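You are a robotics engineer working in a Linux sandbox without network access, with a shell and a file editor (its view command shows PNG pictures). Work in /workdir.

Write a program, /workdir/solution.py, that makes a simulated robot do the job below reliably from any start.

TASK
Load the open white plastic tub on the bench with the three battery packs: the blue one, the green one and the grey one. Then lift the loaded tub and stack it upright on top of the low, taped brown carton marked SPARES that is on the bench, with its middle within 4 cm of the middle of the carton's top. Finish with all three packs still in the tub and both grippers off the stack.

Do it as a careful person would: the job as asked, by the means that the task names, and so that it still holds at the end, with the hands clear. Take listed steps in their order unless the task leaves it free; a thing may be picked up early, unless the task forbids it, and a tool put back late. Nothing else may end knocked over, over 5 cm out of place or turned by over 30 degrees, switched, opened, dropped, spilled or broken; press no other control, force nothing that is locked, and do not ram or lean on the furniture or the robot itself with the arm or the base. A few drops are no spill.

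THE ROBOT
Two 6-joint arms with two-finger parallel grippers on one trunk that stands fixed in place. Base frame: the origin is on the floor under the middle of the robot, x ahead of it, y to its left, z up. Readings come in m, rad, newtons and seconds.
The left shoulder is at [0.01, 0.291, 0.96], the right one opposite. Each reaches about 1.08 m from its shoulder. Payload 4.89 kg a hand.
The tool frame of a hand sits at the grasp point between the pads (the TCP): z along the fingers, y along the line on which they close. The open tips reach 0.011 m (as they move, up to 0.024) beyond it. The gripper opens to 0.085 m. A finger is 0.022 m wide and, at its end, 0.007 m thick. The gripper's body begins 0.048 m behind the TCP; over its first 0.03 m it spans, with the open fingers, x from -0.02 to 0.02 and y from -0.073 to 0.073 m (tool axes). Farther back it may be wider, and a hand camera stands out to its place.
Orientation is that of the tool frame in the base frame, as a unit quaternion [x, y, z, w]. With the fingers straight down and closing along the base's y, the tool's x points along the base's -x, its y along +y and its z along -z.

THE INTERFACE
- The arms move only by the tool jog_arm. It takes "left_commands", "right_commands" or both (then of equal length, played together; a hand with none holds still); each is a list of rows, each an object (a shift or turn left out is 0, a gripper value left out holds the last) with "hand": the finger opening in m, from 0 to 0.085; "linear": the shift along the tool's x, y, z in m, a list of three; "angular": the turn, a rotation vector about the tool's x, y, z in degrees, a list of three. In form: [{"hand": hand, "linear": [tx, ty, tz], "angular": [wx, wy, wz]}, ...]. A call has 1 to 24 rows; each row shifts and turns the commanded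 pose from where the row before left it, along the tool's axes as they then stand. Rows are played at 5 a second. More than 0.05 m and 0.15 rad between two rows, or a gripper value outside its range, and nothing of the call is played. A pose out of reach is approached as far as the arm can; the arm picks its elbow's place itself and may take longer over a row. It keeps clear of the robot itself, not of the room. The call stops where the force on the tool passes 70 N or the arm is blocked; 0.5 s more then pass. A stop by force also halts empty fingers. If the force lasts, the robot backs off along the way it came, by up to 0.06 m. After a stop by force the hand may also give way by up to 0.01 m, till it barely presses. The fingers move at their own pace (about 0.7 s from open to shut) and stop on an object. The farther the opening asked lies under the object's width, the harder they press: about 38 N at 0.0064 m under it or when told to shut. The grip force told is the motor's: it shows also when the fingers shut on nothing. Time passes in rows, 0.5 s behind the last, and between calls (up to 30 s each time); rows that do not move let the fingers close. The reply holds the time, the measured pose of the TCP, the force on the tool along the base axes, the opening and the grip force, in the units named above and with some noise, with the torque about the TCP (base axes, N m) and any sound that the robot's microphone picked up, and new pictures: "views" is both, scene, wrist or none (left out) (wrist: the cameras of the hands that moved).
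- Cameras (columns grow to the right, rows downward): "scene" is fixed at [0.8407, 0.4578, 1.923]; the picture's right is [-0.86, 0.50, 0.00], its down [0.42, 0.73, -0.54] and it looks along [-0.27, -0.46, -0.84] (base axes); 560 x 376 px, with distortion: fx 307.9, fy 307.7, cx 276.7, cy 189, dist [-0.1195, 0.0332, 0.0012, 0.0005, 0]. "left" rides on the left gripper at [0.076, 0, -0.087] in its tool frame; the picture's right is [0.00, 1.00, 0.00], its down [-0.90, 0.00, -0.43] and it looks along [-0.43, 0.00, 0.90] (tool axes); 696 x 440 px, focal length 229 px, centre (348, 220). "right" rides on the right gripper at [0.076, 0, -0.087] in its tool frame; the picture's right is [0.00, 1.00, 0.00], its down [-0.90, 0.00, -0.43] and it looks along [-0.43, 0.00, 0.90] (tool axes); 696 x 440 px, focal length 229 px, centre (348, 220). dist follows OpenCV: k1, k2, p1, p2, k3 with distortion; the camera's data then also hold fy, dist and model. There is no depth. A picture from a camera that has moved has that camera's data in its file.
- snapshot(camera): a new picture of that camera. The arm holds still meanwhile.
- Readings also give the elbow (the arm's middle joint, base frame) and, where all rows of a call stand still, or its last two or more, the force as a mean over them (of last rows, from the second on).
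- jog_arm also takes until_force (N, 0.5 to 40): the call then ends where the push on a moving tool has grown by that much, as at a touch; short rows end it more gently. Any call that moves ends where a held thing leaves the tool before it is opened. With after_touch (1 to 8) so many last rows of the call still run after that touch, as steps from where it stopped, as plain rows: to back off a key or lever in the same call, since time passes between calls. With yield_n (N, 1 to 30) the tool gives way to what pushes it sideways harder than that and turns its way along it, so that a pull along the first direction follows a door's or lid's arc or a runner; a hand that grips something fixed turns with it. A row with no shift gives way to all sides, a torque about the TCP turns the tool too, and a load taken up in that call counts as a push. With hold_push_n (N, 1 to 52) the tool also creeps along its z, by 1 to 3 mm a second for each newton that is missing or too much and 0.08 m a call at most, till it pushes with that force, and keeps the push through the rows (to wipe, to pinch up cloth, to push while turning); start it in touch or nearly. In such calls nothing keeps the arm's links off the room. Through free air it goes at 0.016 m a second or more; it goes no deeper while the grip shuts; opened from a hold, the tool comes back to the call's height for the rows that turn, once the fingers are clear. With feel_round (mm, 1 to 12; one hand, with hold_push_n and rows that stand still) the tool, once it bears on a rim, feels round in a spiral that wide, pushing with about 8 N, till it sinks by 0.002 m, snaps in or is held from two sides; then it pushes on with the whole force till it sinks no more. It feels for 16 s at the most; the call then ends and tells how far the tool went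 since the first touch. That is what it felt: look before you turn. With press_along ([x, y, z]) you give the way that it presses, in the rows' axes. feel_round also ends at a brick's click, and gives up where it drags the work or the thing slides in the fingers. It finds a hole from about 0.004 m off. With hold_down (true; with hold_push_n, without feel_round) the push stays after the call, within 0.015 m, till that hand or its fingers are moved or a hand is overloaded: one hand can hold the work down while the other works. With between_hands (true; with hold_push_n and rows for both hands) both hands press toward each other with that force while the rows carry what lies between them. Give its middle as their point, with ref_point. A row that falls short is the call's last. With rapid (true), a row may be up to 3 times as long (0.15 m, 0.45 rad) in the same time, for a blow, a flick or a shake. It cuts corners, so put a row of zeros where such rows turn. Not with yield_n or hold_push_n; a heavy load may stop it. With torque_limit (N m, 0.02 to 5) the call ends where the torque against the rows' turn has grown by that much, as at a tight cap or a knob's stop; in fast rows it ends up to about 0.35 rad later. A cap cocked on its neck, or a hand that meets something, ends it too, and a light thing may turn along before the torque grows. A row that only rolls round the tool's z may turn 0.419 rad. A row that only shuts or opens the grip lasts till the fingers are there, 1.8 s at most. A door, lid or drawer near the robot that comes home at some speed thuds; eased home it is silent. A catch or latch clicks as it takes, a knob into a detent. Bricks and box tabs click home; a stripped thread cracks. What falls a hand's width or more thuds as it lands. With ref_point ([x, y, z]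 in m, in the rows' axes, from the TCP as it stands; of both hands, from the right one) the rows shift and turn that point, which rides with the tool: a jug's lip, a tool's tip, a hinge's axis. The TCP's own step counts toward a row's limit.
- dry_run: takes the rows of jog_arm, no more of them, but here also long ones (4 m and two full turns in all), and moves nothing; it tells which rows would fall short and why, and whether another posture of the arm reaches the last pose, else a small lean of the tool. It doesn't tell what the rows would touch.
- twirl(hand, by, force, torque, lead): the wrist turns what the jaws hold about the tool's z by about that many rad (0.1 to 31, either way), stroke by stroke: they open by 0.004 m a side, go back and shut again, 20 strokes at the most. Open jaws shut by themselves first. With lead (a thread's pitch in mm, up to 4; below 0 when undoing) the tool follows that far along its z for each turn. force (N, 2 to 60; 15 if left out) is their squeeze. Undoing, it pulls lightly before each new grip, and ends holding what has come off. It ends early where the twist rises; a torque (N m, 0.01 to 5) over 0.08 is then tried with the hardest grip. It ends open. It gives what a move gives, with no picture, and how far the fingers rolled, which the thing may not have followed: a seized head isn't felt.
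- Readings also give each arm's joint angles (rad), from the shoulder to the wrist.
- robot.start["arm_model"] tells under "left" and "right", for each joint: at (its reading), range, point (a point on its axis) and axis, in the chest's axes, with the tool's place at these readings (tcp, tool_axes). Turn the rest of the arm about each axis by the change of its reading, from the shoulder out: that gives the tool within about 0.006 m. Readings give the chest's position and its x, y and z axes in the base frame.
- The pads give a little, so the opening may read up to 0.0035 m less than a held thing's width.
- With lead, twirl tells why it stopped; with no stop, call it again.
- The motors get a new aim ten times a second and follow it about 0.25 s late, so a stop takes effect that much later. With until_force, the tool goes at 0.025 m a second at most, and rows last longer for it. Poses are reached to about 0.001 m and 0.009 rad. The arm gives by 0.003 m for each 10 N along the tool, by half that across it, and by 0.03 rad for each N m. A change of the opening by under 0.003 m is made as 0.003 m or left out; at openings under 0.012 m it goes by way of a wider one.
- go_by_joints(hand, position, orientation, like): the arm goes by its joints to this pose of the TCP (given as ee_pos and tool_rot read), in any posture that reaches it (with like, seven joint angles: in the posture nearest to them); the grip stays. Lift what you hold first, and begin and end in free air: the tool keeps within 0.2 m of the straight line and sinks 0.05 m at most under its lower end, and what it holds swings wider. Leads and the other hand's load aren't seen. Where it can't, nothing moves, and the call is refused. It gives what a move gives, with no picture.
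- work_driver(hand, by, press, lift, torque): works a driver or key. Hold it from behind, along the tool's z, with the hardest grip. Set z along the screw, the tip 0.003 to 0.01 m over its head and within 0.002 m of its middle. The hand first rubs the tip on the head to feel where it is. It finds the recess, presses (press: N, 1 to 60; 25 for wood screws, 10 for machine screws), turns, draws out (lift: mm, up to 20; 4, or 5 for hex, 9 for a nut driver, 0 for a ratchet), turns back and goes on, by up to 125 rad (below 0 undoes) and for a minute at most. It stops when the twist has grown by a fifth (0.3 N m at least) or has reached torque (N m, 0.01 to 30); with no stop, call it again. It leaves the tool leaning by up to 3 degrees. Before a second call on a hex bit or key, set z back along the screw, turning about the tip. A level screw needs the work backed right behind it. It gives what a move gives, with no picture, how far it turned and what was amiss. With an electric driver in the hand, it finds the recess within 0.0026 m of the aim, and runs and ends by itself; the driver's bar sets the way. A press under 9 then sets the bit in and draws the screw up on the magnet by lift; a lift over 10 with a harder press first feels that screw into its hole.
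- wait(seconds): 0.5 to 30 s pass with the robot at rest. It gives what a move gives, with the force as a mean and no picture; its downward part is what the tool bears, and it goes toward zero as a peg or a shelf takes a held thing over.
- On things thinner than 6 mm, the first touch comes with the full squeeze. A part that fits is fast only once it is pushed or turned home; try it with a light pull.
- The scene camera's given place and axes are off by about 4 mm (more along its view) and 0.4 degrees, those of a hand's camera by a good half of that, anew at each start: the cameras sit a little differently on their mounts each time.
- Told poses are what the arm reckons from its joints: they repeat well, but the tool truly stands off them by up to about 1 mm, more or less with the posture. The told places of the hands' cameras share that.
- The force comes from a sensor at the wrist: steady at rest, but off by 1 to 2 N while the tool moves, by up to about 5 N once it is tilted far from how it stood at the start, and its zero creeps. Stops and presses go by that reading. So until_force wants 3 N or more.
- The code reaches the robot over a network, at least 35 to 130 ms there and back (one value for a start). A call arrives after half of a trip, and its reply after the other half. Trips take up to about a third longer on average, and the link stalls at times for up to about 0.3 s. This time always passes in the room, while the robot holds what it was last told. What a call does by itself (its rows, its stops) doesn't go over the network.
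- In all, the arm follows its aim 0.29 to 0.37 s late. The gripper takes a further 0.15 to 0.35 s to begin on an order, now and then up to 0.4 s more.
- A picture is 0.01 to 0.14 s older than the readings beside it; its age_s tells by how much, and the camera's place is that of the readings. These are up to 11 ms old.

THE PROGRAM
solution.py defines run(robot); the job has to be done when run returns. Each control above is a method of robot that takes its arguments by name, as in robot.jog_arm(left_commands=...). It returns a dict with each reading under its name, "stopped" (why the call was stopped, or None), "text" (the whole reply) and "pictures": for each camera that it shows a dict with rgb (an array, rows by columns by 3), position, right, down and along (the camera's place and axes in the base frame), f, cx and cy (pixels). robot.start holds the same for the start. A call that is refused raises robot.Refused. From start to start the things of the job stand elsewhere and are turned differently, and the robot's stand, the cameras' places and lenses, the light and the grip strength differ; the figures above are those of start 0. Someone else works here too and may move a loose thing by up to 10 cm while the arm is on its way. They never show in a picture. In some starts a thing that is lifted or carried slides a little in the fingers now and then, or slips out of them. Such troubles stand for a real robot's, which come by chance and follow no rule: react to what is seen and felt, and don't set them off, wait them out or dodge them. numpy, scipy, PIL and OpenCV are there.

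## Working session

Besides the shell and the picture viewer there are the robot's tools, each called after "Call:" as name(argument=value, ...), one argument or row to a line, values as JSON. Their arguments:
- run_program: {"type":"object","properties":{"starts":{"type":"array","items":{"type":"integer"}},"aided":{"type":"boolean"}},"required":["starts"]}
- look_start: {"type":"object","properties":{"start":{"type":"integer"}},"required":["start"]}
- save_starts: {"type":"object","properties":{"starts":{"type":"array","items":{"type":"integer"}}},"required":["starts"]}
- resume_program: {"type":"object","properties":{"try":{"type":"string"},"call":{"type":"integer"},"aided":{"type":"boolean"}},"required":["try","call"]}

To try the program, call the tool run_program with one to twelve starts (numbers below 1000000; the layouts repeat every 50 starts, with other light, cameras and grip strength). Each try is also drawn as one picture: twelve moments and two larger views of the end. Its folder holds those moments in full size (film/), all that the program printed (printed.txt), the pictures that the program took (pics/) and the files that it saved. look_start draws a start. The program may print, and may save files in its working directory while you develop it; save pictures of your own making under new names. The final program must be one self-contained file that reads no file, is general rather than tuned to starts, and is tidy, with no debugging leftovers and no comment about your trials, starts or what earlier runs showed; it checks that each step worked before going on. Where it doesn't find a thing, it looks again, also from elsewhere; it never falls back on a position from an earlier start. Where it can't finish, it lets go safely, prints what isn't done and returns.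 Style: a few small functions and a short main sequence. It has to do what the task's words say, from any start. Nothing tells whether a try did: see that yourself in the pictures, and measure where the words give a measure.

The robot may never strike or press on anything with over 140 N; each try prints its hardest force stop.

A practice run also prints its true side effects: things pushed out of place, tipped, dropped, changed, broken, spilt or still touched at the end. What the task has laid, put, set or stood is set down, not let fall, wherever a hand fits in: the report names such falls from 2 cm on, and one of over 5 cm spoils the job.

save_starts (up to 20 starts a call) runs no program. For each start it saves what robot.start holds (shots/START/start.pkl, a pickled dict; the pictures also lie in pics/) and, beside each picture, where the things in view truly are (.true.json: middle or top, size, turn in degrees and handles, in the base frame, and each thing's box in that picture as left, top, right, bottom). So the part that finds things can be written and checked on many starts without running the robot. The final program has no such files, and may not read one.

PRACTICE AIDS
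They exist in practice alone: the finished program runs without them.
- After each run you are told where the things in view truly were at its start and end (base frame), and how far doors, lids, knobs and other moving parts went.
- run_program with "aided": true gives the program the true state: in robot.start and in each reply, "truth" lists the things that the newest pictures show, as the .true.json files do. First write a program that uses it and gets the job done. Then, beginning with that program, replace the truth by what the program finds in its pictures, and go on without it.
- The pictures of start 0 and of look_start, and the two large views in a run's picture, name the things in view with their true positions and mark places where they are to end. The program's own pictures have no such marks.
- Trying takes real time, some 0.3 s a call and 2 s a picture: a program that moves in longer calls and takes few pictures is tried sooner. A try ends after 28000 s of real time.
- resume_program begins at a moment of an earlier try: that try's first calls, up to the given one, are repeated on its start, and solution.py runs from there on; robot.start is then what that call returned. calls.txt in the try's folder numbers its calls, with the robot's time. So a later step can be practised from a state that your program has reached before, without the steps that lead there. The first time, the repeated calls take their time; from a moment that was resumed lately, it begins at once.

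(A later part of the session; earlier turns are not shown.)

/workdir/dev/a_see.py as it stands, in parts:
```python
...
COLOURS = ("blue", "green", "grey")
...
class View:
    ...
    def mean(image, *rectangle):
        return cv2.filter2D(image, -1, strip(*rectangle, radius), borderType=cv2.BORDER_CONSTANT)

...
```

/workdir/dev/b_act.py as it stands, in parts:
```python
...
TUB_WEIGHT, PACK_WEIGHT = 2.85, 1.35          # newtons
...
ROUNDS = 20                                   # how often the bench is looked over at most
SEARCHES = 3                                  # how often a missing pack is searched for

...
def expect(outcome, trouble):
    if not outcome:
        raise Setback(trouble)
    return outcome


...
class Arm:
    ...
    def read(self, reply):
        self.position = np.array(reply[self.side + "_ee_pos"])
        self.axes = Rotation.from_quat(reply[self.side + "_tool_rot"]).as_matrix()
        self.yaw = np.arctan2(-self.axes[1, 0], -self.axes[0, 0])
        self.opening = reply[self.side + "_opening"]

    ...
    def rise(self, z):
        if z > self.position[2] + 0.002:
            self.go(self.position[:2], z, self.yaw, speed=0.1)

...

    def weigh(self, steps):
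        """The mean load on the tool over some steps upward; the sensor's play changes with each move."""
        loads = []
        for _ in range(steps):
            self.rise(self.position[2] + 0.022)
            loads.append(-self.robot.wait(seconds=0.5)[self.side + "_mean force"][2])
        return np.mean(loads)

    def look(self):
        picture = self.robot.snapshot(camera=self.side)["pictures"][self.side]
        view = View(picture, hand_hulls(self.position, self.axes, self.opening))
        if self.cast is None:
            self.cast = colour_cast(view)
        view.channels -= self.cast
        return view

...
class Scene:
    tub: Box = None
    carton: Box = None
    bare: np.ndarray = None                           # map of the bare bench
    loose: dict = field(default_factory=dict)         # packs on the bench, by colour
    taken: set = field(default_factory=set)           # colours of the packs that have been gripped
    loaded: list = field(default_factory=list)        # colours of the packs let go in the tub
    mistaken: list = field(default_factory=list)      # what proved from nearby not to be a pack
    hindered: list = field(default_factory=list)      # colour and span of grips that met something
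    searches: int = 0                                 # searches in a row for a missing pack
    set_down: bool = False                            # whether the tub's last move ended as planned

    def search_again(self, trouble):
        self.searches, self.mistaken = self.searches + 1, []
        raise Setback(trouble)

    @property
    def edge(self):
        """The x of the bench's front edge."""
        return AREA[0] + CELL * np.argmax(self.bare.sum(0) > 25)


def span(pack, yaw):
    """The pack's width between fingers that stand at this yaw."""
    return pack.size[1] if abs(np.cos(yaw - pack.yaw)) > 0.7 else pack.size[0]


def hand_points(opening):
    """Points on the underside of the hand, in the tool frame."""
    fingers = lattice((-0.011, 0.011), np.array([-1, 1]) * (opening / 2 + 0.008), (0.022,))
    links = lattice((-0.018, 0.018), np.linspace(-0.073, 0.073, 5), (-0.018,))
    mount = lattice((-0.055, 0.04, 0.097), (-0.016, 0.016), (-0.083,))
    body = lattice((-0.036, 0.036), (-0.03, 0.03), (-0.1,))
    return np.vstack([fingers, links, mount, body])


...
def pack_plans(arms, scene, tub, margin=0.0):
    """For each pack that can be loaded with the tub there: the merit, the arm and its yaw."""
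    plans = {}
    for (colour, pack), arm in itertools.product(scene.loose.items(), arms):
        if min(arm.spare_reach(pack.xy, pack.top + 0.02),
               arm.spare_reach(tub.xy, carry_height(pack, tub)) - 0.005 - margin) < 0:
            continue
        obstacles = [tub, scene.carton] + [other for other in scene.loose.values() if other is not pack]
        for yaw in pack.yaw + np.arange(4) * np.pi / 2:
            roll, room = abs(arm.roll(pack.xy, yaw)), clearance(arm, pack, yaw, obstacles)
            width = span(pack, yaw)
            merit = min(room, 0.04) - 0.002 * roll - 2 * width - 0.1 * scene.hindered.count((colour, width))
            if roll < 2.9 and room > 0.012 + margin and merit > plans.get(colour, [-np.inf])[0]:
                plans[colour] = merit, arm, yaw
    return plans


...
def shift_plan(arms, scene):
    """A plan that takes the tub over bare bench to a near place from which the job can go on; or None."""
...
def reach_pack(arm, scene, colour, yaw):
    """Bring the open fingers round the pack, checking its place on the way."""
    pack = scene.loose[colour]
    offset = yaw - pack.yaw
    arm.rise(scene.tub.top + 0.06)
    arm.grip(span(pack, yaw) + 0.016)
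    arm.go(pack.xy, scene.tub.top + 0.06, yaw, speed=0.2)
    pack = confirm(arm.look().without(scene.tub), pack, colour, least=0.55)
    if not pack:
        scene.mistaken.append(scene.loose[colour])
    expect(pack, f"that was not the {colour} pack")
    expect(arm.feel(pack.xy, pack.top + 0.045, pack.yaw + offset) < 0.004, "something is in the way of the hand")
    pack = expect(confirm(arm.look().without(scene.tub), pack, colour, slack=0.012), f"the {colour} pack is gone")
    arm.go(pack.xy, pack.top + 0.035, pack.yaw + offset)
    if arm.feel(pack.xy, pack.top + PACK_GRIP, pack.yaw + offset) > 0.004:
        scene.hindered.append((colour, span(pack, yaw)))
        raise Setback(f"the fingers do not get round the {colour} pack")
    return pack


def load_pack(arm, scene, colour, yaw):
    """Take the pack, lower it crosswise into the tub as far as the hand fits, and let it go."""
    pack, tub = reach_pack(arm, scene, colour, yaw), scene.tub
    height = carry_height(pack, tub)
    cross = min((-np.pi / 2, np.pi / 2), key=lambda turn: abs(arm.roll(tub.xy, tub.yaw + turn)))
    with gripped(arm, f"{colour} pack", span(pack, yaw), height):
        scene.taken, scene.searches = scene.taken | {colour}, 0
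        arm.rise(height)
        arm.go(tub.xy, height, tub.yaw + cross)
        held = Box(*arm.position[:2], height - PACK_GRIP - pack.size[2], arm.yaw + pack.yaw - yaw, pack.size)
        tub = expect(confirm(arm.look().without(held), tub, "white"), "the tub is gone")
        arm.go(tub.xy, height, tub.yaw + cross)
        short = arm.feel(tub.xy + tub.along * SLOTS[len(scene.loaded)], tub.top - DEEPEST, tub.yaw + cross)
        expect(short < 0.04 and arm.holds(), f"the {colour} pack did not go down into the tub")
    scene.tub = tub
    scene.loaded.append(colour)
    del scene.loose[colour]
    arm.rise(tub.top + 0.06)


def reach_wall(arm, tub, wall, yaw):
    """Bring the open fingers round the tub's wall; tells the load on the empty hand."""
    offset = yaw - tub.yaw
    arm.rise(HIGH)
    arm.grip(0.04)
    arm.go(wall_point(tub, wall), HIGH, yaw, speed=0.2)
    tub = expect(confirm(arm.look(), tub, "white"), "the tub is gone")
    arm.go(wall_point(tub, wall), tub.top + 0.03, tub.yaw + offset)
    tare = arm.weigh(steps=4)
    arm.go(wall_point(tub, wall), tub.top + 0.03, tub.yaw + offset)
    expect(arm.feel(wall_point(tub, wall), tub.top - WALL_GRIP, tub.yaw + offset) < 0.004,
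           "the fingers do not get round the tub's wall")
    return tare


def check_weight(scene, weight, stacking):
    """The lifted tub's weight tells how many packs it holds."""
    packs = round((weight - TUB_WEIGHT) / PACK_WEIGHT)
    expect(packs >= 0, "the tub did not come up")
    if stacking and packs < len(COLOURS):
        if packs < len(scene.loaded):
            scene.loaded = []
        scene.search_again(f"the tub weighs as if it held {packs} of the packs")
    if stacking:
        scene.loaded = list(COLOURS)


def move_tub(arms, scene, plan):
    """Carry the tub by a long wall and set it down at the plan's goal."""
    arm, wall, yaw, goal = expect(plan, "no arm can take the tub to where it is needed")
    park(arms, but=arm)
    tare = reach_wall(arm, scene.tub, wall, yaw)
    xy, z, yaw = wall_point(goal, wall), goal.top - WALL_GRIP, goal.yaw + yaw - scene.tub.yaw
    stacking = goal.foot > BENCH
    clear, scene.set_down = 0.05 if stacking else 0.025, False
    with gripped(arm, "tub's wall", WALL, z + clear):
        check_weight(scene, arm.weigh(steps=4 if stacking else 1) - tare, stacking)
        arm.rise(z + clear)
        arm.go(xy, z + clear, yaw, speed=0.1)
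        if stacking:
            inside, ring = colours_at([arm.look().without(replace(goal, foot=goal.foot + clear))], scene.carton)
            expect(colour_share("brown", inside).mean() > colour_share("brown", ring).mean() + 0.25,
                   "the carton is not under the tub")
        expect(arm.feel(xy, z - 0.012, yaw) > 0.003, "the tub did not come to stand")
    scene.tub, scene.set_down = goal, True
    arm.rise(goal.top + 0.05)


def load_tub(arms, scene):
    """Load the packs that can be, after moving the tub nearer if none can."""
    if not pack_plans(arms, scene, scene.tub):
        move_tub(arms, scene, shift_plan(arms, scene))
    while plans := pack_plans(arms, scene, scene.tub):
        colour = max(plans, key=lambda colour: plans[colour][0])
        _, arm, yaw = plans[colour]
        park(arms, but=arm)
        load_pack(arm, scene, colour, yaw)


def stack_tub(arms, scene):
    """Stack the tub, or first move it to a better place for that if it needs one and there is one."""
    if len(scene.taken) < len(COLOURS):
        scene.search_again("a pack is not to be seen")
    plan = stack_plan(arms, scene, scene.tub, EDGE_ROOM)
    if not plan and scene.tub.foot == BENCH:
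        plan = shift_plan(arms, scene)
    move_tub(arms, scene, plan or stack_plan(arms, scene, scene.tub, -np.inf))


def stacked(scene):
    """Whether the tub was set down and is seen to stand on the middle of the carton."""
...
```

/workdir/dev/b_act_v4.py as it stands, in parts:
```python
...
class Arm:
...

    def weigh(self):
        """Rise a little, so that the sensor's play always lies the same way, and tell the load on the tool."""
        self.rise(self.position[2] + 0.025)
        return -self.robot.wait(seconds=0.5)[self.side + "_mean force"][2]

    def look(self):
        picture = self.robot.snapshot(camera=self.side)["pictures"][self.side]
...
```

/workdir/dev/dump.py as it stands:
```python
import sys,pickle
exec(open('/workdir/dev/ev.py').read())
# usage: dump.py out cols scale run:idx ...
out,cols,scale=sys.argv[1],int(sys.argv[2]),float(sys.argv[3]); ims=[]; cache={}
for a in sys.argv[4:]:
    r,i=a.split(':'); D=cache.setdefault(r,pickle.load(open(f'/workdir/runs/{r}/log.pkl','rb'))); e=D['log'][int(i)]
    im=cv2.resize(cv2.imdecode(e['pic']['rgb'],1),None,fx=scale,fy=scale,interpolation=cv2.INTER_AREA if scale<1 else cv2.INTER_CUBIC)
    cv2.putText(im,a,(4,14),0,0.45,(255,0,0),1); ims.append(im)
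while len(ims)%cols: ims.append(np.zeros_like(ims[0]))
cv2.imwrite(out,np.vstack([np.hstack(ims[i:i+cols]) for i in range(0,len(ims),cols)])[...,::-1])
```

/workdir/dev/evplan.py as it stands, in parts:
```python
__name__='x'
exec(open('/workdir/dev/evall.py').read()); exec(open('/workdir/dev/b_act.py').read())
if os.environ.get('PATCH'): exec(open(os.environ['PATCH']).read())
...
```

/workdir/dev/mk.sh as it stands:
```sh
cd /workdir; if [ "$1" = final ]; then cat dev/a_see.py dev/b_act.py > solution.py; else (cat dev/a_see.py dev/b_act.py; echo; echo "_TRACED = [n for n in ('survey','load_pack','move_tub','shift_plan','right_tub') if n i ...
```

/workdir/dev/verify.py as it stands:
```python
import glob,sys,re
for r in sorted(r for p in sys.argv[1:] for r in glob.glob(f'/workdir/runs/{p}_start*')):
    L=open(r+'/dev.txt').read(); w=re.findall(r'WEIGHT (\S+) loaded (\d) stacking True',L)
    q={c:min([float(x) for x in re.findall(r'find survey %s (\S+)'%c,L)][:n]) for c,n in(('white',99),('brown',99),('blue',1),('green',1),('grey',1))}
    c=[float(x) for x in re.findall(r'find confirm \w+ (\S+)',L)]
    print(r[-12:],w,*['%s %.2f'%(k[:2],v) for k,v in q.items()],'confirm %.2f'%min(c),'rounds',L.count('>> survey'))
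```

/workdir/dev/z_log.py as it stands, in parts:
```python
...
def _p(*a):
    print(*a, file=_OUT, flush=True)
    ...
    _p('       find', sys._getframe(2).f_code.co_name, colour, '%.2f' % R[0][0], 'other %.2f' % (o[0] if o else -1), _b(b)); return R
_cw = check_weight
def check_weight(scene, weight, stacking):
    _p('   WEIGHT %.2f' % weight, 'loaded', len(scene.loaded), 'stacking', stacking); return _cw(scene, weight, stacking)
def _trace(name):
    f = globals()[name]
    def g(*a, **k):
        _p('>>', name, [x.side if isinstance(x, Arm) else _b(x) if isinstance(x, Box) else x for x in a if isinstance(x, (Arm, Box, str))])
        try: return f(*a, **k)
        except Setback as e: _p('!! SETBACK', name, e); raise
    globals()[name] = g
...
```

Call:
run_program(
  starts=[111,112,113,114,115,116,117,118,119,120,121,122],
  aided=true,
)

```text
start 111: the program ran to its end; ended at 462 s after 236 calls; force stops 0; side effects: none; picture: runs/020_start111/film.png
truly, at the start (base frame, m): battery pack middle [0.684, 0.081, 0.927], turned -44.0 degrees; storage tub middle [0.707, -0.091, 1.0], turned 180.0 degrees; battery pack middle [0.708, 0.279, 0.927], turned 88.0 degrees; battery pack middle [0.769, 0.121, 0.927], turned -95.0 degrees; cardboard box middle [0.684, -0.385, 0.955], turned -85.0 degrees
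truly, at the end (base frame, m): storage tub middle [0.685, -0.385, 1.11], turned -89.0 degrees; cardboard box middle [0.684, -0.385, 0.955], turned -85.0 degrees; vice screw bar middle [0.536, 0.67, 0.946], turned to 0.0 degrees (shut 0.0, open 200.0); vice jaw middle [0.611, 0.67, 0.97], slid to 0.0 (shut 0.0, open 0.08); sanding block middle [0.69, 0.46, 0.915], turned -85.0 degrees
truly, parts that move: servo tester switch slides from 0 (shut) to 10 (open) mm: 0 at the start, 0 to 0 on the way, 0 at the end; sweep key slides from 0 (shut) to 2 (open) mm: -0 at the start, -0 to -0 on the way, -0 at the end; vice jaw slides from 0 (shut) to 80 (open) mm: 0 at the start, 0 to 0 on the way, 0 at the end; servo dial turns from 0 (shut) to 120 (open) degrees: 0 at the start, 0 to 0 on the way, 0 at the end; servo horn turns from -70 (shut) to 70 (open) degrees: 22 at the start, 22 to 22 on the way, 22 at the end; vice screw bar turns from 0 (shut) to 200 (open) degrees: 0 at the start, 0 to 0 on the way, 0 at the end; test key slides from 0 (shut) to 2 (open) mm: -0 at the start, -0 to -0 on the way, -0 at the end; output key slides from 0 (shut) to 2 (open) mm: -0 at the start, -0 to -0 on the way, -0 at the end
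Setback: the tub weighs as if it held 2 of the packs
Done: the loaded tub stands on the carton.

start 112: the program ran to its end; ended at 349 s after 176 calls; force stops 0; side effects: none; picture: runs/020_start112/film.png
truly, at the start (base frame, m): battery pack middle [0.833, 0.24, 0.927], turned 178.0 degrees; storage tub middle [0.683, -0.087, 1.0], turned -104.0 degrees; battery pack middle [0.737, 0.095, 0.927], turned 145.0 degrees; battery pack middle [0.678, 0.243, 0.927], turned 31.0 degrees; cardboard box middle [0.702, -0.441, 0.955], turned 17.0 degrees
truly, at the end (base frame, m): storage tub middle [0.699, -0.441, 1.109], turned -90.0 degrees; cardboard box middle [0.702, -0.441, 0.955], turned 17.0 degrees; vice screw bar middle [0.536, 0.62, 0.946], turned to 0.0 degrees (shut 0.0, open 200.0); vice jaw middle [0.611, 0.62, 0.97], slid to 0.0 (shut 0.0, open 0.08); sanding block middle [0.69, 0.41, 0.915], turned -85.0 degrees
truly, parts that move: vice jaw slides from 0 (shut) to 80 (open) mm: 0 at the start, 0 to 0 on the way, 0 at the end; servo tester switch slides from 0 (shut) to 10 (open) mm: 0 at the start, 0 to 0 on the way, 0 at the end; vice screw bar turns from 0 (shut) to 200 (open) degrees: 0 at the start, 0 to 0 on the way, 0 at the end; servo dial turns from 0 (shut) to 120 (open) degrees: 0 at the start, 0 to 0 on the way, 0 at the end; sweep key slides from 0 (shut) to 2 (open) mm: -0 at the start, -0 to -0 on the way, -0 at the end; test key slides from 0 (shut) to 2 (open) mm: -0 at the start, -0 to -0 on the way, -0 at the end; servo horn turns from -70 (shut) to 70 (open) degrees: 22 at the start, 22 to 22 on the way, 22 at the end; output key slides from 0 (shut) to 2 (open) mm: -0 at the start, -0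 to -0 on the way, -0 at the end
Done: the loaded tub stands on the carton.

start 113: the program ran to its end; ended at 457 s after 229 calls; force stops 0; side effects: none; picture: runs/020_start113/film.png
truly, at the start (base frame, m): battery pack middle [0.571, 0.058, 0.927], turned -79.0 degrees; storage tub middle [0.673, -0.051, 1.0], turned -5.0 degrees; battery pack middle [0.749, 0.347, 0.927], turned 153.0 degrees; battery pack middle [0.732, 0.22, 0.927], turned 169.0 degrees; cardboard box middle [0.643, -0.274, 0.955], turned -7.0 degrees
truly, at the end (base frame, m): battery pack middle [0.607, -0.306, 1.041], turned -51.0 degrees; storage tub middle [0.643, -0.272, 1.109], turned 40.0 degrees; battery pack middle [0.64, -0.266, 1.041], turned 130.0 degrees; cardboard box middle [0.643, -0.274, 0.955], turned -7.0 degrees; vice jaw middle [0.561, 0.72, 0.97], slid to 0.0 (shut 0.0, open 0.08); vice screw bar middle [0.486, 0.72, 0.946], turned to 0.0 degrees (shut 0.0, open 200.0); sanding block middle [0.64, 0.51, 0.915], turned -85.0 degrees
truly, parts that move: servo horn turns from -70 (shut) to 70 (open) degrees: 22 at the start, 22 to 22 on the way, 22 at the end; servo tester switch slides from 0 (shut) to 10 (open) mm: 0 at the start, 0 to 0 on the way, 0 at the end; sweep key slides from 0 (shut) to 2 (open) mm: -0 at the start, -0 to -0 on the way, -0 at the end; servo dial turns from 0 (shut) to 120 (open) degrees: 0 at the start, 0 to 0 on the way, 0 at the end; output key slides from 0 (shut) to 2 (open) mm: -0 at the start, -0 to -0 on the way, -0 at the end; voltage dial turns from 0 (shut) to 120 (open) degrees: 0 at the start, 0 to 0 on the way, 0 at the end; vice jaw slides from 0 (shut) to 80 (open) mm: 0 at the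 start, 0 to 0 on the way, 0 at the end; vice screw bar turns from 0 (shut) to 200 (open) degrees: 0 at the start, 0 to 0 on the way, 0 at the end
Setback: the green thing has moved
Setback: the tub weighs as if it held 2 of the packs
Done: the loaded tub stands on the carton.

start 114: the program ran to its end; ended at 370 s after 185 calls; force stops 0; side effects: none; picture: runs/020_start114/film.png
truly, at the start (base frame, m): battery pack middle [0.653, 0.058, 0.927], turned 82.0 degrees; storage tub middle [0.667, -0.149, 1.0], turned 92.0 degrees; battery pack middle [0.701, 0.259, 0.927], turned -12.0 degrees; battery pack middle [0.599, 0.273, 0.927], turned 54.0 degrees; cardboard box middle [0.642, -0.418, 0.955], turned -95.0 degrees
truly, at the end (base frame, m): storage tub middle [0.642, -0.416, 1.11], turned 92.0 degrees; battery pack middle [0.645, -0.46, 1.041], turned 2.0 degrees; cardboard box middle [0.642, -0.418, 0.955], turned -95.0 degrees; vice jaw middle [0.561, 0.67, 0.97], slid to 0.0 (shut 0.0, open 0.08); vice screw bar middle [0.486, 0.67, 0.946], turned to 0.0 degrees (shut 0.0, open 200.0); sanding block middle [0.64, 0.46, 0.915], turned -85.0 degrees
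truly, parts that move: servo horn turns from -70 (shut) to 70 (open) degrees: 22 at the start, 22 to 22 on the way, 22 at the end; sweep key slides from 0 (shut) to 2 (open) mm: -0 at the start, -0 to -0 on the way, -0 at the end; servo tester switch slides from 0 (shut) to 10 (open) mm: 0 at the start, 0 to 0 on the way, 0 at the end; servo dial turns from 0 (shut) to 120 (open) degrees: 0 at the start, 0 to 0 on the way, 0 at the end; vice jaw slides from 0 (shut) to 80 (open) mm: 0 at the start, 0 to 0 on the way, 0 at the end; voltage dial turns from 0 (shut) to 120 (open) degrees: 0 at the start, 0 to 0 on the way, 0 at the end; vice screw bar turns from 0 (shut) to 200 (open) degrees: 0 at the start, 0 to 0 on the way, 0 at the end; test key slides from 0 (shut) to 2 (open) mm: -0 at the start, -0 to -0 on the way, -0 at the end
Setback: stopped in row 12 (left hand): the held thing left the tool; the commanded pose is now the measured one
Done: the loaded tub stands on the carton.

start 115: the program ran to its end; ended at 246 s after 117 calls; force stops 0; side effects: none; picture: runs/020_start115/film.png
truly, at the start (base frame, m): battery pack middle [0.649, 0.154, 0.927], turned -17.0 degrees; storage tub middle [0.582, -0.02, 1.0], turned -94.0 degrees; battery pack middle [0.533, 0.231, 0.927], turned -100.0 degrees; battery pack middle [0.599, 0.234, 0.927], turned -99.0 degrees; cardboard box middle [0.601, -0.513, 0.955], turned -161.0 degrees
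truly, at the end (base frame, m): storage tub middle [0.603, -0.515, 1.11], turned -94.0 degrees; battery pack middle [0.604, -0.56, 1.041], turned 176.0 degrees; cardboard box middle [0.601, -0.513, 0.955], turned -161.0 degrees; vice jaw middle [0.511, 0.62, 0.97], slid to 0.0 (shut 0.0, open 0.08); vice screw bar middle [0.436, 0.62, 0.946], turned to 0.0 degrees (shut 0.0, open 200.0); sanding block middle [0.59, 0.41, 0.915], turned -85.0 degrees
truly, parts that move: servo horn turns from -70 (shut) to 70 (open) degrees: 22 at the start, 22 to 22 on the way, 22 at the end; sweep key slides from 0 (shut) to 2 (open) mm: -0 at the start, -0 to -0 on the way, -0 at the end; servo dial turns from 0 (shut) to 120 (open) degrees: 0 at the start, 0 to 0 on the way, 0 at the end; servo tester switch slides from 0 (shut) to 10 (open) mm: 0 at the start, 0 to 0 on the way, 0 at the end; vice jaw slides from 0 (shut) to 80 (open) mm: 0 at the start, 0 to 0 on the way, 0 at the end; voltage dial turns from 0 (shut) to 120 (open) degrees: 0 at the start, 0 to 0 on the way, 0 at the end; vice screw bar turns from 0 (shut) to 200 (open) degrees: 0 at the start, 0 to 0 on the way, 0 at the end; test key slides from 0 (shut) to 2 (open) mm: -0 at the start, -0 to -0 on the way, -0 at the end
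Done: the loaded tub stands on the carton.

start 116: the program ran to its end; ended at 237 s after 115 calls; force stops 0; side effects: none; picture: runs/020_start116/film.png
truly, at the start (base frame, m): battery pack middle [0.717, -0.033, 0.927], turned 99.0 degrees; storage tub middle [0.644, -0.17, 1.0], turned -16.0 degrees; battery pack middle [0.754, 0.046, 0.927], turned -179.0 degrees; battery pack middle [0.618, 0.259, 0.927], turned -171.0 degrees; cardboard box middle [0.663, -0.502, 0.955], turned 83.0 degrees
truly, at the end (base frame, m): battery pack middle [0.705, -0.524, 1.041], turned -106.0 degrees; storage tub middle [0.662, -0.51, 1.109], turned -16.0 degrees; battery pack middle [0.623, -0.5, 1.041], turned -106.0 degrees; battery pack middle [0.664, -0.506, 1.041], turned -107.0 degrees; cardboard box middle [0.663, -0.502, 0.955], turned 83.0 degrees; vice jaw middle [0.561, 0.67, 0.97], slid to 0.0 (shut 0.0, open 0.08); vice screw bar middle [0.486, 0.67, 0.946], turned to 0.0 degrees (shut 0.0, open 200.0); sanding block middle [0.64, 0.46, 0.915], turned -85.0 degrees
truly, parts that move: servo horn turns from -70 (shut) to 70 (open) degrees: 22 at the start, 22 to 22 on the way, 22 at the end; sweep key slides from 0 (shut) to 2 (open) mm: -0 at the start, -0 to -0 on the way, -0 at the end; servo tester switch slides from 0 (shut) to 10 (open) mm: 0 at the start, 0 to 0 on the way, 0 at the end; servo dial turns from 0 (shut) to 120 (open) degrees: 0 at the start, 0 to 0 on the way, 0 at the end; vice jaw slides from 0 (shut) to 80 (open) mm: 0 at the start, 0 to 0 on the way, 0 at the end; voltage dial turns from 0 (shut) to 120 (open) degrees: 0 at the start, 0 to 0 on the way, 0 at the end; vice screw bar turns from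 0 (shut) to 200 (open) degrees: 0 at the start, 0 to 0 on the way, 0 at the end; test key slides from 0 (shut) to 2 (open) mm: -0 at the start, -0 to -0 on the way, -0 at the end
Done: the loaded tub stands on the carton.

start 117: the program ran to its end; ended at 300 s after 151 calls; force stops 0; side effects: none; picture: runs/020_start117/film.png
truly, at the start (base frame, m): battery pack middle [0.744, 0.315, 0.927], turned -29.0 degrees; storage tub middle [0.66, -0.127, 1.0], turned 65.0 degrees; battery pack middle [0.71, 0.165, 0.927], turned -145.0 degrees; battery pack middle [0.596, 0.314, 0.927], turned 49.0 degrees; cardboard box middle [0.67, -0.37, 0.955], turned -90.0 degrees
truly, at the end (base frame, m): battery pack middle [0.658, -0.411, 1.041], turned -11.0 degrees; storage tub middle [0.665, -0.368, 1.11], turned 79.0 degrees; cardboard box middle [0.67, -0.37, 0.955], turned -90.0 degrees; vice jaw middle [0.561, 0.67, 0.97], slid to 0.0 (shut 0.0, open 0.08); vice screw bar middle [0.486, 0.67, 0.946], turned to 0.0 degrees (shut 0.0, open 200.0); sanding block middle [0.64, 0.46, 0.915], turned -85.0 degrees
truly, parts that move: servo horn turns from -70 (shut) to 70 (open) degrees: 22 at the start, 22 to 22 on the way, 22 at the end; sweep key slides from 0 (shut) to 2 (open) mm: -0 at the start, -0 to -0 on the way, -0 at the end; servo tester switch slides from 0 (shut) to 10 (open) mm: 0 at the start, 0 to 0 on the way, 0 at the end; servo dial turns from 0 (shut) to 120 (open) degrees: 0 at the start, 0 to 0 on the way, 0 at the end; vice jaw slides from 0 (shut) to 80 (open) mm: 0 at the start, 0 to 0 on the way, 0 at the end; voltage dial turns from 0 (shut) to 120 (open) degrees: 0 at the start, 0 to 0 on the way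, 0 at the end; vice screw bar turns from 0 (shut) to 200 (open) degrees: 0 at the start, 0 to 0 on the way, 0 at the end; flux remover bottle trigger turns from 0 (shut) to 20 (open) degrees: -0 at the start, -0 to -0 on the way, -0 at the end
Done: the loaded tub stands on the carton.

start 118: the program ran to its end; ended at 314 s after 149 calls; force stops 0; side effects: none; picture: runs/020_start118/film.png
truly, at the start (base frame, m): battery pack middle [0.683, 0.365, 0.927], turned -166.0 degrees; storage tub middle [0.662, 0.015, 1.0], turned 104.0 degrees; battery pack middle [0.604, 0.232, 0.927], turned 167.0 degrees; battery pack middle [0.7, 0.212, 0.927], turned -100.0 degrees; cardboard box middle [0.597, -0.243, 0.955], turned 89.0 degrees
truly, at the end (base frame, m): storage tub middle [0.6, -0.244, 1.11], turned 104.0 degrees; cardboard box middle [0.597, -0.243, 0.955], turned 89.0 degrees; vice jaw middle [0.511, 0.72, 0.97], slid to 0.0 (shut 0.0, open 0.08); sanding block middle [0.59, 0.51, 0.915], turned -85.0 degrees; printed panel middle [0.72, 0.51, 0.906], turned -87.0 degrees
truly, parts that move: servo horn turns from -70 (shut) to 70 (open) degrees: 22 at the start, 22 to 22 on the way, 22 at the end; sweep key slides from 0 (shut) to 2 (open) mm: -0 at the start, -0 to -0 on the way, -0 at the end; servo tester switch slides from 0 (shut) to 10 (open) mm: 0 at the start, 0 to 0 on the way, 0 at the end; servo dial turns from 0 (shut) to 120 (open) degrees: 0 at the start, 0 to 0 on the way, 0 at the end; voltage dial turns from 0 (shut) to 120 (open) degrees: 0 at the start, 0 to 0 on the way, 0 at the end; supply switch slides from 0 (shut) to 10 (open) mm: -0 at the start, -0 to -0 on the way, -0 at the end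; output key slides from 0 (shut) to 2 (open) mm: -0 at the start, -0 to -0 on the way, -0 at the end; vice jaw slides from 0 (shut) to 80 (open) mm: 0 at the start, 0 to 0 on the way, 0 at the end
Setback: stopped in row 5 (left hand): the held thing left the tool; the commanded pose is now the measured one
Done: the loaded tub stands on the carton.

start 119: the program ran to its end; ended at 393 s after 202 calls; force stops 0; side effects: none; picture: runs/020_start119/film.png
truly, at the start (base frame, m): battery pack middle [0.614, 0.18, 0.927], turned -93.0 degrees; storage tub middle [0.533, 0.041, 1.0], turned -90.0 degrees; battery pack middle [0.744, 0.272, 0.927], turned 90.0 degrees; battery pack middle [0.573, 0.342, 0.927], turned -31.0 degrees; cardboard box middle [0.605, -0.488, 0.955], turned 168.0 degrees
truly, at the end (base frame, m): storage tub middle [0.604, -0.493, 1.11], turned -60.0 degrees; cardboard box middle [0.605, -0.488, 0.955], turned 168.0 degrees; vice jaw middle [0.511, 0.72, 0.97], slid to 0.0 (shut 0.0, open 0.08); sanding block middle [0.59, 0.51, 0.915], turned -85.0 degrees; printed panel middle [0.72, 0.51, 0.906], turned -87.0 degrees
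truly, parts that move: servo horn turns from -70 (shut) to 70 (open) degrees: 22 at the start, 22 to 22 on the way, 22 at the end; sweep key slides from 0 (shut) to 2 (open) mm: -0 at the start, -0 to -0 on the way, -0 at the end; servo tester switch slides from 0 (shut) to 10 (open) mm: 0 at the start, 0 to 0 on the way, 0 at the end; servo dial turns from 0 (shut) to 120 (open) degrees: 0 at the start, 0 to 0 on the way, 0 at the end; supply switch slides from 0 (shut) to 10 (open) mm: -0 at the start, -0 to -0 on the way, -0 at the end; output key slides from 0 (shut) to 2 (open) mm: -0 at the start, -0 to -0 on the way, -0 at the end; voltage dial turns from 0 (shut) to 120 (open) degrees: 0 at the start, 0 to 0 on the way, 0 at the end; vice jaw slides from 0 (shut) to 80 (open) mm: 0 at the start, 0 to 0 on the way, 0 at the end
Setback: the tub weighs as if it held 1 of the packs
Done: the loaded tub stands on the carton.

start 120: the program ran to its end; ended at 309 s after 143 calls; force stops 0; side effects: none; picture: runs/020_start120/film.png
truly, at the start (base frame, m): battery pack middle [0.662, 0.196, 0.927], turned 140.0 degrees; storage tub middle [0.68, 0.002, 1.0], turned 104.0 degrees; battery pack middle [0.633, 0.34, 0.927], turned 155.0 degrees; battery pack middle [0.741, 0.328, 0.927], turned 156.0 degrees; cardboard box middle [0.709, -0.454, 0.955], turned -76.0 degrees
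truly, at the end (base frame, m): storage tub middle [0.707, -0.459, 1.11], turned 104.0 degrees; cardboard box middle [0.709, -0.454, 0.955], turned -76.0 degrees; vice screw bar middle [0.536, 0.67, 0.946], turned to 0.0 degrees (shut 0.0, open 200.0); vice jaw middle [0.611, 0.67, 0.97], slid to 0.0 (shut 0.0, open 0.08); sanding block middle [0.69, 0.46, 0.915], turned -85.0 degrees
truly, parts that move: servo tester switch slides from 0 (shut) to 10 (open) mm: 0 at the start, 0 to 0 on the way, 0 at the end; sweep key slides from 0 (shut) to 2 (open) mm: -0 at the start, -0 to -0 on the way, -0 at the end; vice jaw slides from 0 (shut) to 80 (open) mm: 0 at the start, 0 to 0 on the way, 0 at the end; servo dial turns from 0 (shut) to 120 (open) degrees: 0 at the start, 0 to 0 on the way, 0 at the end; servo horn turns from -70 (shut) to 70 (open) degrees: 22 at the start, 22 to 22 on the way, 22 at the end; vice screw bar turns from 0 (shut) to 200 (open) degrees: 0 at the start, 0 to 0 on the way, 0 at the end; output key slides from 0 (shut) to 2 (open) mm: -0 at the start, -0 to -0 on the way, -0 at the end; voltage dial turns from 0 (shut) to 120 (open) degrees: 0 at the start, 0 to 0 on the way, 0 at the end
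Setback: the grey thing has moved
Done: the loaded tub stands on the carton.

start 121: the program ran to its end; ended at 1456 s after 585 calls; force stops 0; side effects: none; picture: runs/020_start121/film.png
truly, at the start (base frame, m): battery pack middle [0.738, 0.158, 0.927], turned 74.0 degrees; storage tub middle [0.722, -0.069, 1.0], turned -56.0 degrees; battery pack middle [0.83, 0.246, 0.927], turned 62.0 degrees; battery pack middle [0.674, 0.124, 0.927], turned 91.0 degrees; cardboard box middle [0.684, -0.43, 0.955], turned 99.0 degrees
truly, at the end (base frame, m): storage tub middle [0.684, -0.429, 1.11], turned -87.0 degrees; battery pack middle [0.687, -0.475, 1.041], turned 2.0 degrees; cardboard box middle [0.684, -0.43, 0.955], turned 99.0 degrees; vice screw bar middle [0.536, 0.62, 0.946], turned to 0.0 degrees (shut 0.0, open 200.0); vice jaw middle [0.611, 0.62, 0.97], slid to 0.0 (shut 0.0, open 0.08); sanding block middle [0.69, 0.41, 0.915], turned -85.0 degrees
truly, parts that move: sweep key slides from 0 (shut) to 2 (open) mm: -0 at the start, -0 to -0 on the way, -0 at the end; vice jaw slides from 0 (shut) to 80 (open) mm: 0 at the start, 0 to 0 on the way, 0 at the end; servo tester switch slides from 0 (shut) to 10 (open) mm: 0 at the start, 0 to 0 on the way, 0 at the end; vice screw bar turns from 0 (shut) to 200 (open) degrees: 0 at the start, 0 to 0 on the way, 0 at the end; servo dial turns from 0 (shut) to 120 (open) degrees: 0 at the start, 0 to 0 on the way, 0 at the end; test key slides from 0 (shut) to 2 (open) mm: -0 at the start, -0 to -0 on the way, -0 at the end; servo horn turns from -70 (shut) to 70 (open) degrees: 22 at the start, 22 to 22 on the way, 22 at the end; voltage dial turns from 0 (shut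) to 120 (open) degrees: 0 at the start, 0 to 0 on the way, 0 at the end
Setback: the fingers do not get round the grey pack
Setback: the fingers do not get round the grey pack
Setback: the fingers do not get round the grey pack
Setback: the fingers do not get round the grey pack
Setback: the fingers do not get round the grey pack
Setback: the fingers do not get round the grey pack
Setback: the fingers do not get round the grey pack
Setback: the fingers do not get round the grey pack
Setback: the fingers do not get round the grey pack
Setback: the fingers do not get round the grey pack
Setback: the fingers do not get round the grey pack
Setback: the fingers do not get round the grey pack
Setback: the fingers do not get round the grey pack
Setback: the fingers do not get round the grey pack
Done: the loaded tub stands on the carton.

start 122: the program ran to its end; ended at 318 s after 143 calls; force stops 0; side effects: none; picture: runs/020_start122/film.png
truly, at the start (base frame, m): battery pack middle [0.661, 0.221, 0.927], turned -124.0 degrees; storage tub middle [0.67, -0.031, 1.0], turned 6.0 degrees; battery pack middle [0.782, 0.285, 0.927], turned -108.0 degrees; battery pack middle [0.684, 0.322, 0.927], turned 117.0 degrees; cardboard box middle [0.653, -0.292, 0.955], turned 110.0 degrees
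truly, at the end (base frame, m): battery pack middle [0.654, -0.296, 1.041], turned 96.0 degrees; storage tub middle [0.652, -0.294, 1.11], turned 6.0 degrees; battery pack middle [0.614, -0.298, 1.041], turned 94.0 degrees; cardboard box middle [0.653, -0.292, 0.955], turned 110.0 degrees; vice jaw middle [0.561, 0.67, 0.97], slid to 0.0 (shut 0.0, open 0.08); vice screw bar middle [0.486, 0.67, 0.946], turned to 0.0 degrees (shut 0.0, open 200.0); sanding block middle [0.64, 0.46, 0.915], turned -85.0 degrees
truly, parts that move: servo horn turns from -70 (shut) to 70 (open) degrees: 22 at the start, 22 to 22 on the way, 22 at the end; sweep key slides from 0 (shut) to 2 (open) mm: -0 at the start, -0 to -0 on the way, -0 at the end; servo tester switch slides from 0 (shut) to 10 (open) mm: 0 at the start, 0 to 0 on the way, 0 at the end; servo dial turns from 0 (shut) to 120 (open) degrees: 0 at the start, 0 to 0 on the way, 0 at the end; vice jaw slides from 0 (shut) to 80 (open) mm: 0 at the start, 0 to 0 on the way, 0 at the end; voltage dial turns from 0 (shut) to 120 (open) degrees: 0 at the start, 0 to 0 on the way, 0 at the end; vice screw bar turns from 0 (shut) to 200 (open) degrees: 0 at the start, 0 to 0 on the way, 0 at the end; test key slides from 0 (shut) to 2 (open) mm: -0 at the start, -0 to -0 on the way, -0 at the end
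Setback: the blue thing has moved
Done: the loaded tub stands on the carton.
```

```bash
cd /workdir/dev; python3 verify.py 020
```

```text
020_start111 [('4.94', '3'), ('7.13', '0')] wh 0.59 br 0.84 bl 0.95 gr 0.89 gr 0.81 confirm 0.77 rounds 6
020_start112 [('6.87', '3')] wh 0.71 br 0.86 bl 0.90 gr 0.90 gr 0.80 confirm 0.74 rounds 4
020_start113 [('4.92', '3'), ('6.88', '0')] wh 0.61 br 0.88 bl 0.97 gr 0.93 gr 0.76 confirm 0.79 rounds 6
020_start114 [('6.90', '3')] wh 0.79 br 0.92 bl 0.93 gr 0.92 gr 0.83 confirm 0.83 rounds 5
020_start115 [('7.13', '3')] wh 0.67 br 0.85 bl 0.94 gr 0.94 gr 0.88 confirm 0.89 rounds 3
020_start116 [('6.86', '3')] wh 0.67 br 0.88 bl 0.95 gr 0.90 gr 0.71 confirm 0.83 rounds 3
020_start117 [('6.98', '3')] wh 0.71 br 0.71 bl 0.91 gr 0.89 gr 0.75 confirm 0.75 rounds 4
020_start118 [('7.28', '3')] wh 0.56 br 0.59 bl 0.90 gr 0.77 gr 0.73 confirm 0.81 rounds 4
020_start119 [('4.84', '3'), ('6.95', '0')] wh 0.76 br 0.86 bl 0.94 gr 0.84 gr 0.85 confirm 0.87 rounds 5
020_start120 [('6.75', '3')] wh 0.60 br 0.80 bl 0.94 gr 0.93 gr 0.73 confirm 0.77 rounds 4
020_start121 [('6.97', '3')] wh 0.57 br 0.81 bl 0.93 gr 0.88 gr 0.83 confirm 0.88 rounds 18
020_start122 [('6.87', '3')] wh 0.69 br 0.77 bl 0.92 gr 0.84 gr 0.70 confirm 0.87 rounds 4
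```

```bash
cd /workdir; grep "TRUTH pack\|confirm grey\|changed by\|>> load\|>> move" runs/020_start121/dev.txt | cut -c1-110 | awk 'NR<=17 || (NR>=70 && NR<=82)'; grep -A1 "changed by" runs/020_start121/dev.txt | grep " at " | head -4; python3 dev/dump.py /tmp/d.png 1 1.3 020_start121:5
```

```text
   2.9    TRUTH pack [0.738, 0.158, 0.927] 74.0 tilt 0 [0.9, 0.955]
   2.9    TRUTH pack [0.83, 0.246, 0.927] 62.0 tilt 0 [0.9, 0.955]
   2.9    TRUTH pack [0.674, 0.124, 0.927] 91.0 tilt 0 [0.9, 0.955]
>> load_pack ['right', 'grey']
       find confirm grey 0.93 other 0.24 (0.6755 0.1252 f0.9011 y-89.0 h0.055)
       find confirm grey 0.90 other 0.34 (0.6765 0.1232 f0.8959 y-88.1 h0.055)
  45.3 jog_arm ["stopped in row 4 (right hand): the force on the tool changed by as much as was asked; the com
>> load_pack ['right', 'grey']
       find confirm grey 0.94 other 0.28 (0.6750 0.1255 f0.9030 y-89.8 h0.055)
       find confirm grey 0.93 other 0.42 (0.6763 0.1240 f0.8970 y-88.1 h0.055)
 124.5 jog_arm ["stopped in row 4 (right hand): the force on the tool changed by as much as was asked; the com
>> load_pack ['right', 'grey']
       find confirm grey 0.94 other 0.28 (0.6753 0.1252 f0.9015 y-88.5 h0.055)
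       find confirm grey 0.91 other 0.39 (0.6760 0.1242 f0.8970 y-87.3 h0.055)
 208.1 jog_arm ["stopped in row 4 (right hand): the force on the tool changed by as much as was asked; the com
>> load_pack ['right', 'grey']
       find confirm grey 0.94 other 0.29 (0.6763 0.1237 f0.8962 y-89.4 h0.055)
1213.5    TRUTH pack [0.719, -0.07, 1.153] -147.0 tilt 0 [1.126, 1.181]
1214.8    TRUTH pack [0.72, -0.067, 1.153] -147.0 tilt 0 [1.125, 1.18]
1222.1    TRUTH pack [0.72, -0.068, 0.988] -147.0 tilt 0 [0.96, 1.016]
1224.2    TRUTH pack [0.726, -0.063, 0.931] -150.0 tilt 0 [0.904, 0.959]
>> move_tub []
1281.0    TRUTH pack [0.723, -0.065, 0.931] -150.0 tilt 0 [0.904, 0.959]
1282.1    TRUTH pack [0.722, -0.066, 0.952] -149.0 tilt 1 [0.924, 0.98]
1284.0    TRUTH pack [0.722, -0.066, 0.956] -149.0 tilt 0 [0.928, 0.984]
1285.6    TRUTH pack [0.664, -0.037, 0.955] -179.0 tilt 1 [0.927, 0.983]
1287.6 jog_arm ["stopped in row 4 (right hand): the force on the tool changed by as much as was asked; the com
1287.6    TRUTH pack [0.666, -0.037, 0.932] -180.0 tilt 0 [0.904, 0.959]
1289.0    TRUTH pack [0.666, -0.037, 0.931] -180.0 tilt 0 [0.904, 0.959]
>> load_pack ['left', 'green']
  45.3    at r [0.6759, 0.1235, 0.9693] 0.052 F [-0.5, 0.2, 0.3] M [0.0, -0.03, 0.02]
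 124.5    at r [0.6758, 0.1242, 0.9694] 0.0524 F [-0.2, 0.3, 0.4] M [-0.04, 0.01, 0.02]
 208.1    at r [0.6764, 0.1246, 0.9693] 0.0524 F [-0.3, 0.1, 0.4] M [-0.02, 0.0, 0.01]
 294.6    at r [0.6764, 0.1246, 0.9693] 0.052 F [-1.3, 0.1, 1.0] M [-0.01, -0.12, 0.01]
```

View /tmp/d.png

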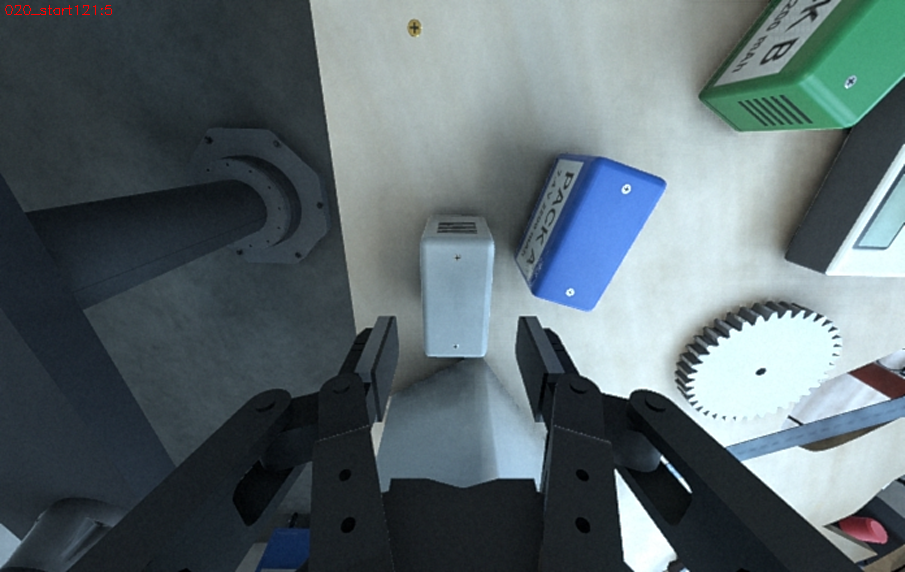

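```bash
cd /workdir/dev; cp b_act.py b_act_v5.py; python3 - <<'E'
def edit(name,*pairs):
    s=open(name).read()
    for a,b in pairs:
        assert s.count(a)==1,a
        s=s.replace(a,b)
    open(name,'w').write(s)
s=open('b_act.py').read()
weigh=s[s.index('    def weigh(self, steps):'):s.index('    def look(self):')]
check=s[s.index('def check_weight('):s.index('def move_tub(')]
edit('b_act.py',
(weigh,'''    def weigh(self):
        """Rise a little, so that the sensor's play always lies the same way, and tell the load on the tool."""
        self.rise(self.position[2] + 0.022)
        return -self.robot.wait(seconds=0.5)[self.side + "_mean force"][2]

'''),
('tare = arm.weigh(steps=4)','tare = np.mean([arm.weigh() for _ in range(WEIGHINGS)])'),
('''SEARCHES = 3 ''','''WEIGHINGS = 4                                 # how many readings make up a weight
SEARCHES = 3 '''),
(check,'''def weigh_tub(arm, tare):
    weight = arm.weigh() - tare
    expect(weight > TUB_WEIGHT / 2, "the tub does not hang in the fingers")
    return weight


def count_packs(arm, scene, tare):
    """Lift the tub in steps and make sure by its weight that it holds all the packs."""
    weight = np.mean([weigh_tub(arm, tare) for _ in range(WEIGHINGS)])
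    packs = round((weight - TUB_WEIGHT) / PACK_WEIGHT)
    if packs < len(scene.loaded):
        scene.loaded = []
    if packs < len(COLOURS):
        scene.search_again(f"the tub weighs as if it held {packs} of the packs")
    scene.loaded = list(COLOURS)


'''),
('''        check_weight(scene, arm.weigh(steps=4 if stacking else 1) - tare, stacking)
''','''        if stacking:
            count_packs(arm, scene, tare)
        else:
            weigh_tub(arm, tare)
'''),
('(opening / 2 + 0.008), (0.022,))','(opening / 2 + 0.014), (0.022,))'),
('# colour and span of grips that met something','# place and span of grips that met something'),
('''            width = span(pack, yaw)
            merit = min(room, 0.04) - 0.002 * roll - 2 * width - 0.1 * scene.hindered.count((colour, width))
            if roll < 2.9 and room > 0.012 + margin and merit > plans.get(colour, [-np.inf])[0]:
''','''            tried = any(np.linalg.norm(xy - pack.xy) < 0.012 and width == span(pack, yaw)
                        for xy, width in scene.hindered)
            merit = min(room, 0.04) - 0.002 * roll - 2 * span(pack, yaw)
            if roll < 2.9 and room > 0.012 + margin and not tried and merit > plans.get(colour, [-np.inf])[0]:
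'''),
('scene.hindered.append((colour, span(pack, yaw)))','scene.hindered.append((pack.xy, span(pack, yaw)))'),
('''    scene.tub = tub
    scene.loaded.append(colour)''','''    scene.tub, scene.hindered = tub, []
    scene.loaded.append(colour)'''),
('''        move_tub(arms, scene, shift_plan(arms, scene))
''','''        plan = shift_plan(arms, scene)
        if not plan:
            scene.hindered = []
        move_tub(arms, scene, plan)
'''))
s=open('z_log.py').read()
old=s[s.index('_cw = check_weight'):s.index('def _trace(')]
edit('z_log.py',(old,'''_wt, _cp, _W = weigh_tub, count_packs, []
def weigh_tub(arm, tare):
    _W.append(_wt(arm, tare)); return _W[-1]
def count_packs(arm, scene, tare):
    _W.clear(); n = len(scene.loaded)
    try: return _cp(arm, scene, tare)
    finally: _p('   WEIGHT %.2f' % np.mean(_W or [0]), 'loaded', n, 'stacking', True, np.round(_W, 1))
'''))
E
sh mk.sh; cat evplan.py
```

```text
__name__='x'
exec(open('/workdir/dev/evall.py').read()); exec(open('/workdir/dev/b_act.py').read())
if os.environ.get('PATCH'): exec(open(os.environ['PATCH']).read())
class R0: start=pickle.load(open('/workdir/shots/0/start.pkl','rb'))
arms=[Arm(R0,'left'),Arm(R0,'right')]
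def scene_of(run,k=0):
    D=pickle.load(open(f'/workdir/runs/{run}/log.pkl','rb')); g=groups(D)[k]; es=[e for _,e in g]; T=things(es)
    tub=[t for t in T if t.size==TUB][0]; car=[t for t in T if t.size==CARTON][0]; P=[t for t in T if t.size in PACK_RESTS and tub.gap(t.xy)>0]
    V=[mv(e).without(tub,car,*P) for e in es]
    return Scene(tub,car,bare_bench(V),{i:p for i,p in enumerate(P)}),V
def picture(sc,goal=None):
    im=np.dstack([sc.bare*120+40]*3).astype(np.uint8); im=cv2.resize(im,None,fx=2,fy=2,interpolation=cv2.INTER_NEAREST)
    for b,c in [(sc.tub,(255,255,255)),(sc.carton,(0,140,255)),(goal,(0,255,0))]+[(p,(255,80,0)) for p in sc.loose.values()]:
        if b: cv2.polylines(im,[((b.place(np.array([[-1,-1,0],[1,-1,0],[1,1,0],[-1,1,0]])*b.size/2)[:,:2]-AREA[::2])/CELL*2).astype(np.int32)],True,c,1)
    for a in arms:
        for z,m,c in ((1.184,.017,(0,0,255)),(1.135,0,(255,0,255))): cv2.circle(im,tuple(((a.base[:2]-AREA[::2])/CELL*2).astype(int)),int((a.spare_reach(a.base[:2],z)-m)/CELL*2),c,1)
    return im[130:630,20:280]
if 'show' in sys.argv:
    ims=[]
    for a in sys.argv[2:]:
        r,k=a.split(':'); sc,V=scene_of(r,int(k))
        while True:
            pl=pack_plans(arms,sc,sc.tub)
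            if not pl: break
            del sc.loose[list(pl)[0]]
        t0=time.time(); p=shift_plan(arms,sc) if sc.loose else None; print(a,len(sc.loose),p and (p[0].side,np.round(p[3].xy-sc.tub.xy,3),round(np.degrees(p[3].yaw-sc.tub.yaw))),'%.1f s'%(time.time()-t0)); ims.append(picture(sc,p and p[3]))
    cv2.imwrite('/tmp/m.png',np.hstack(ims))
```

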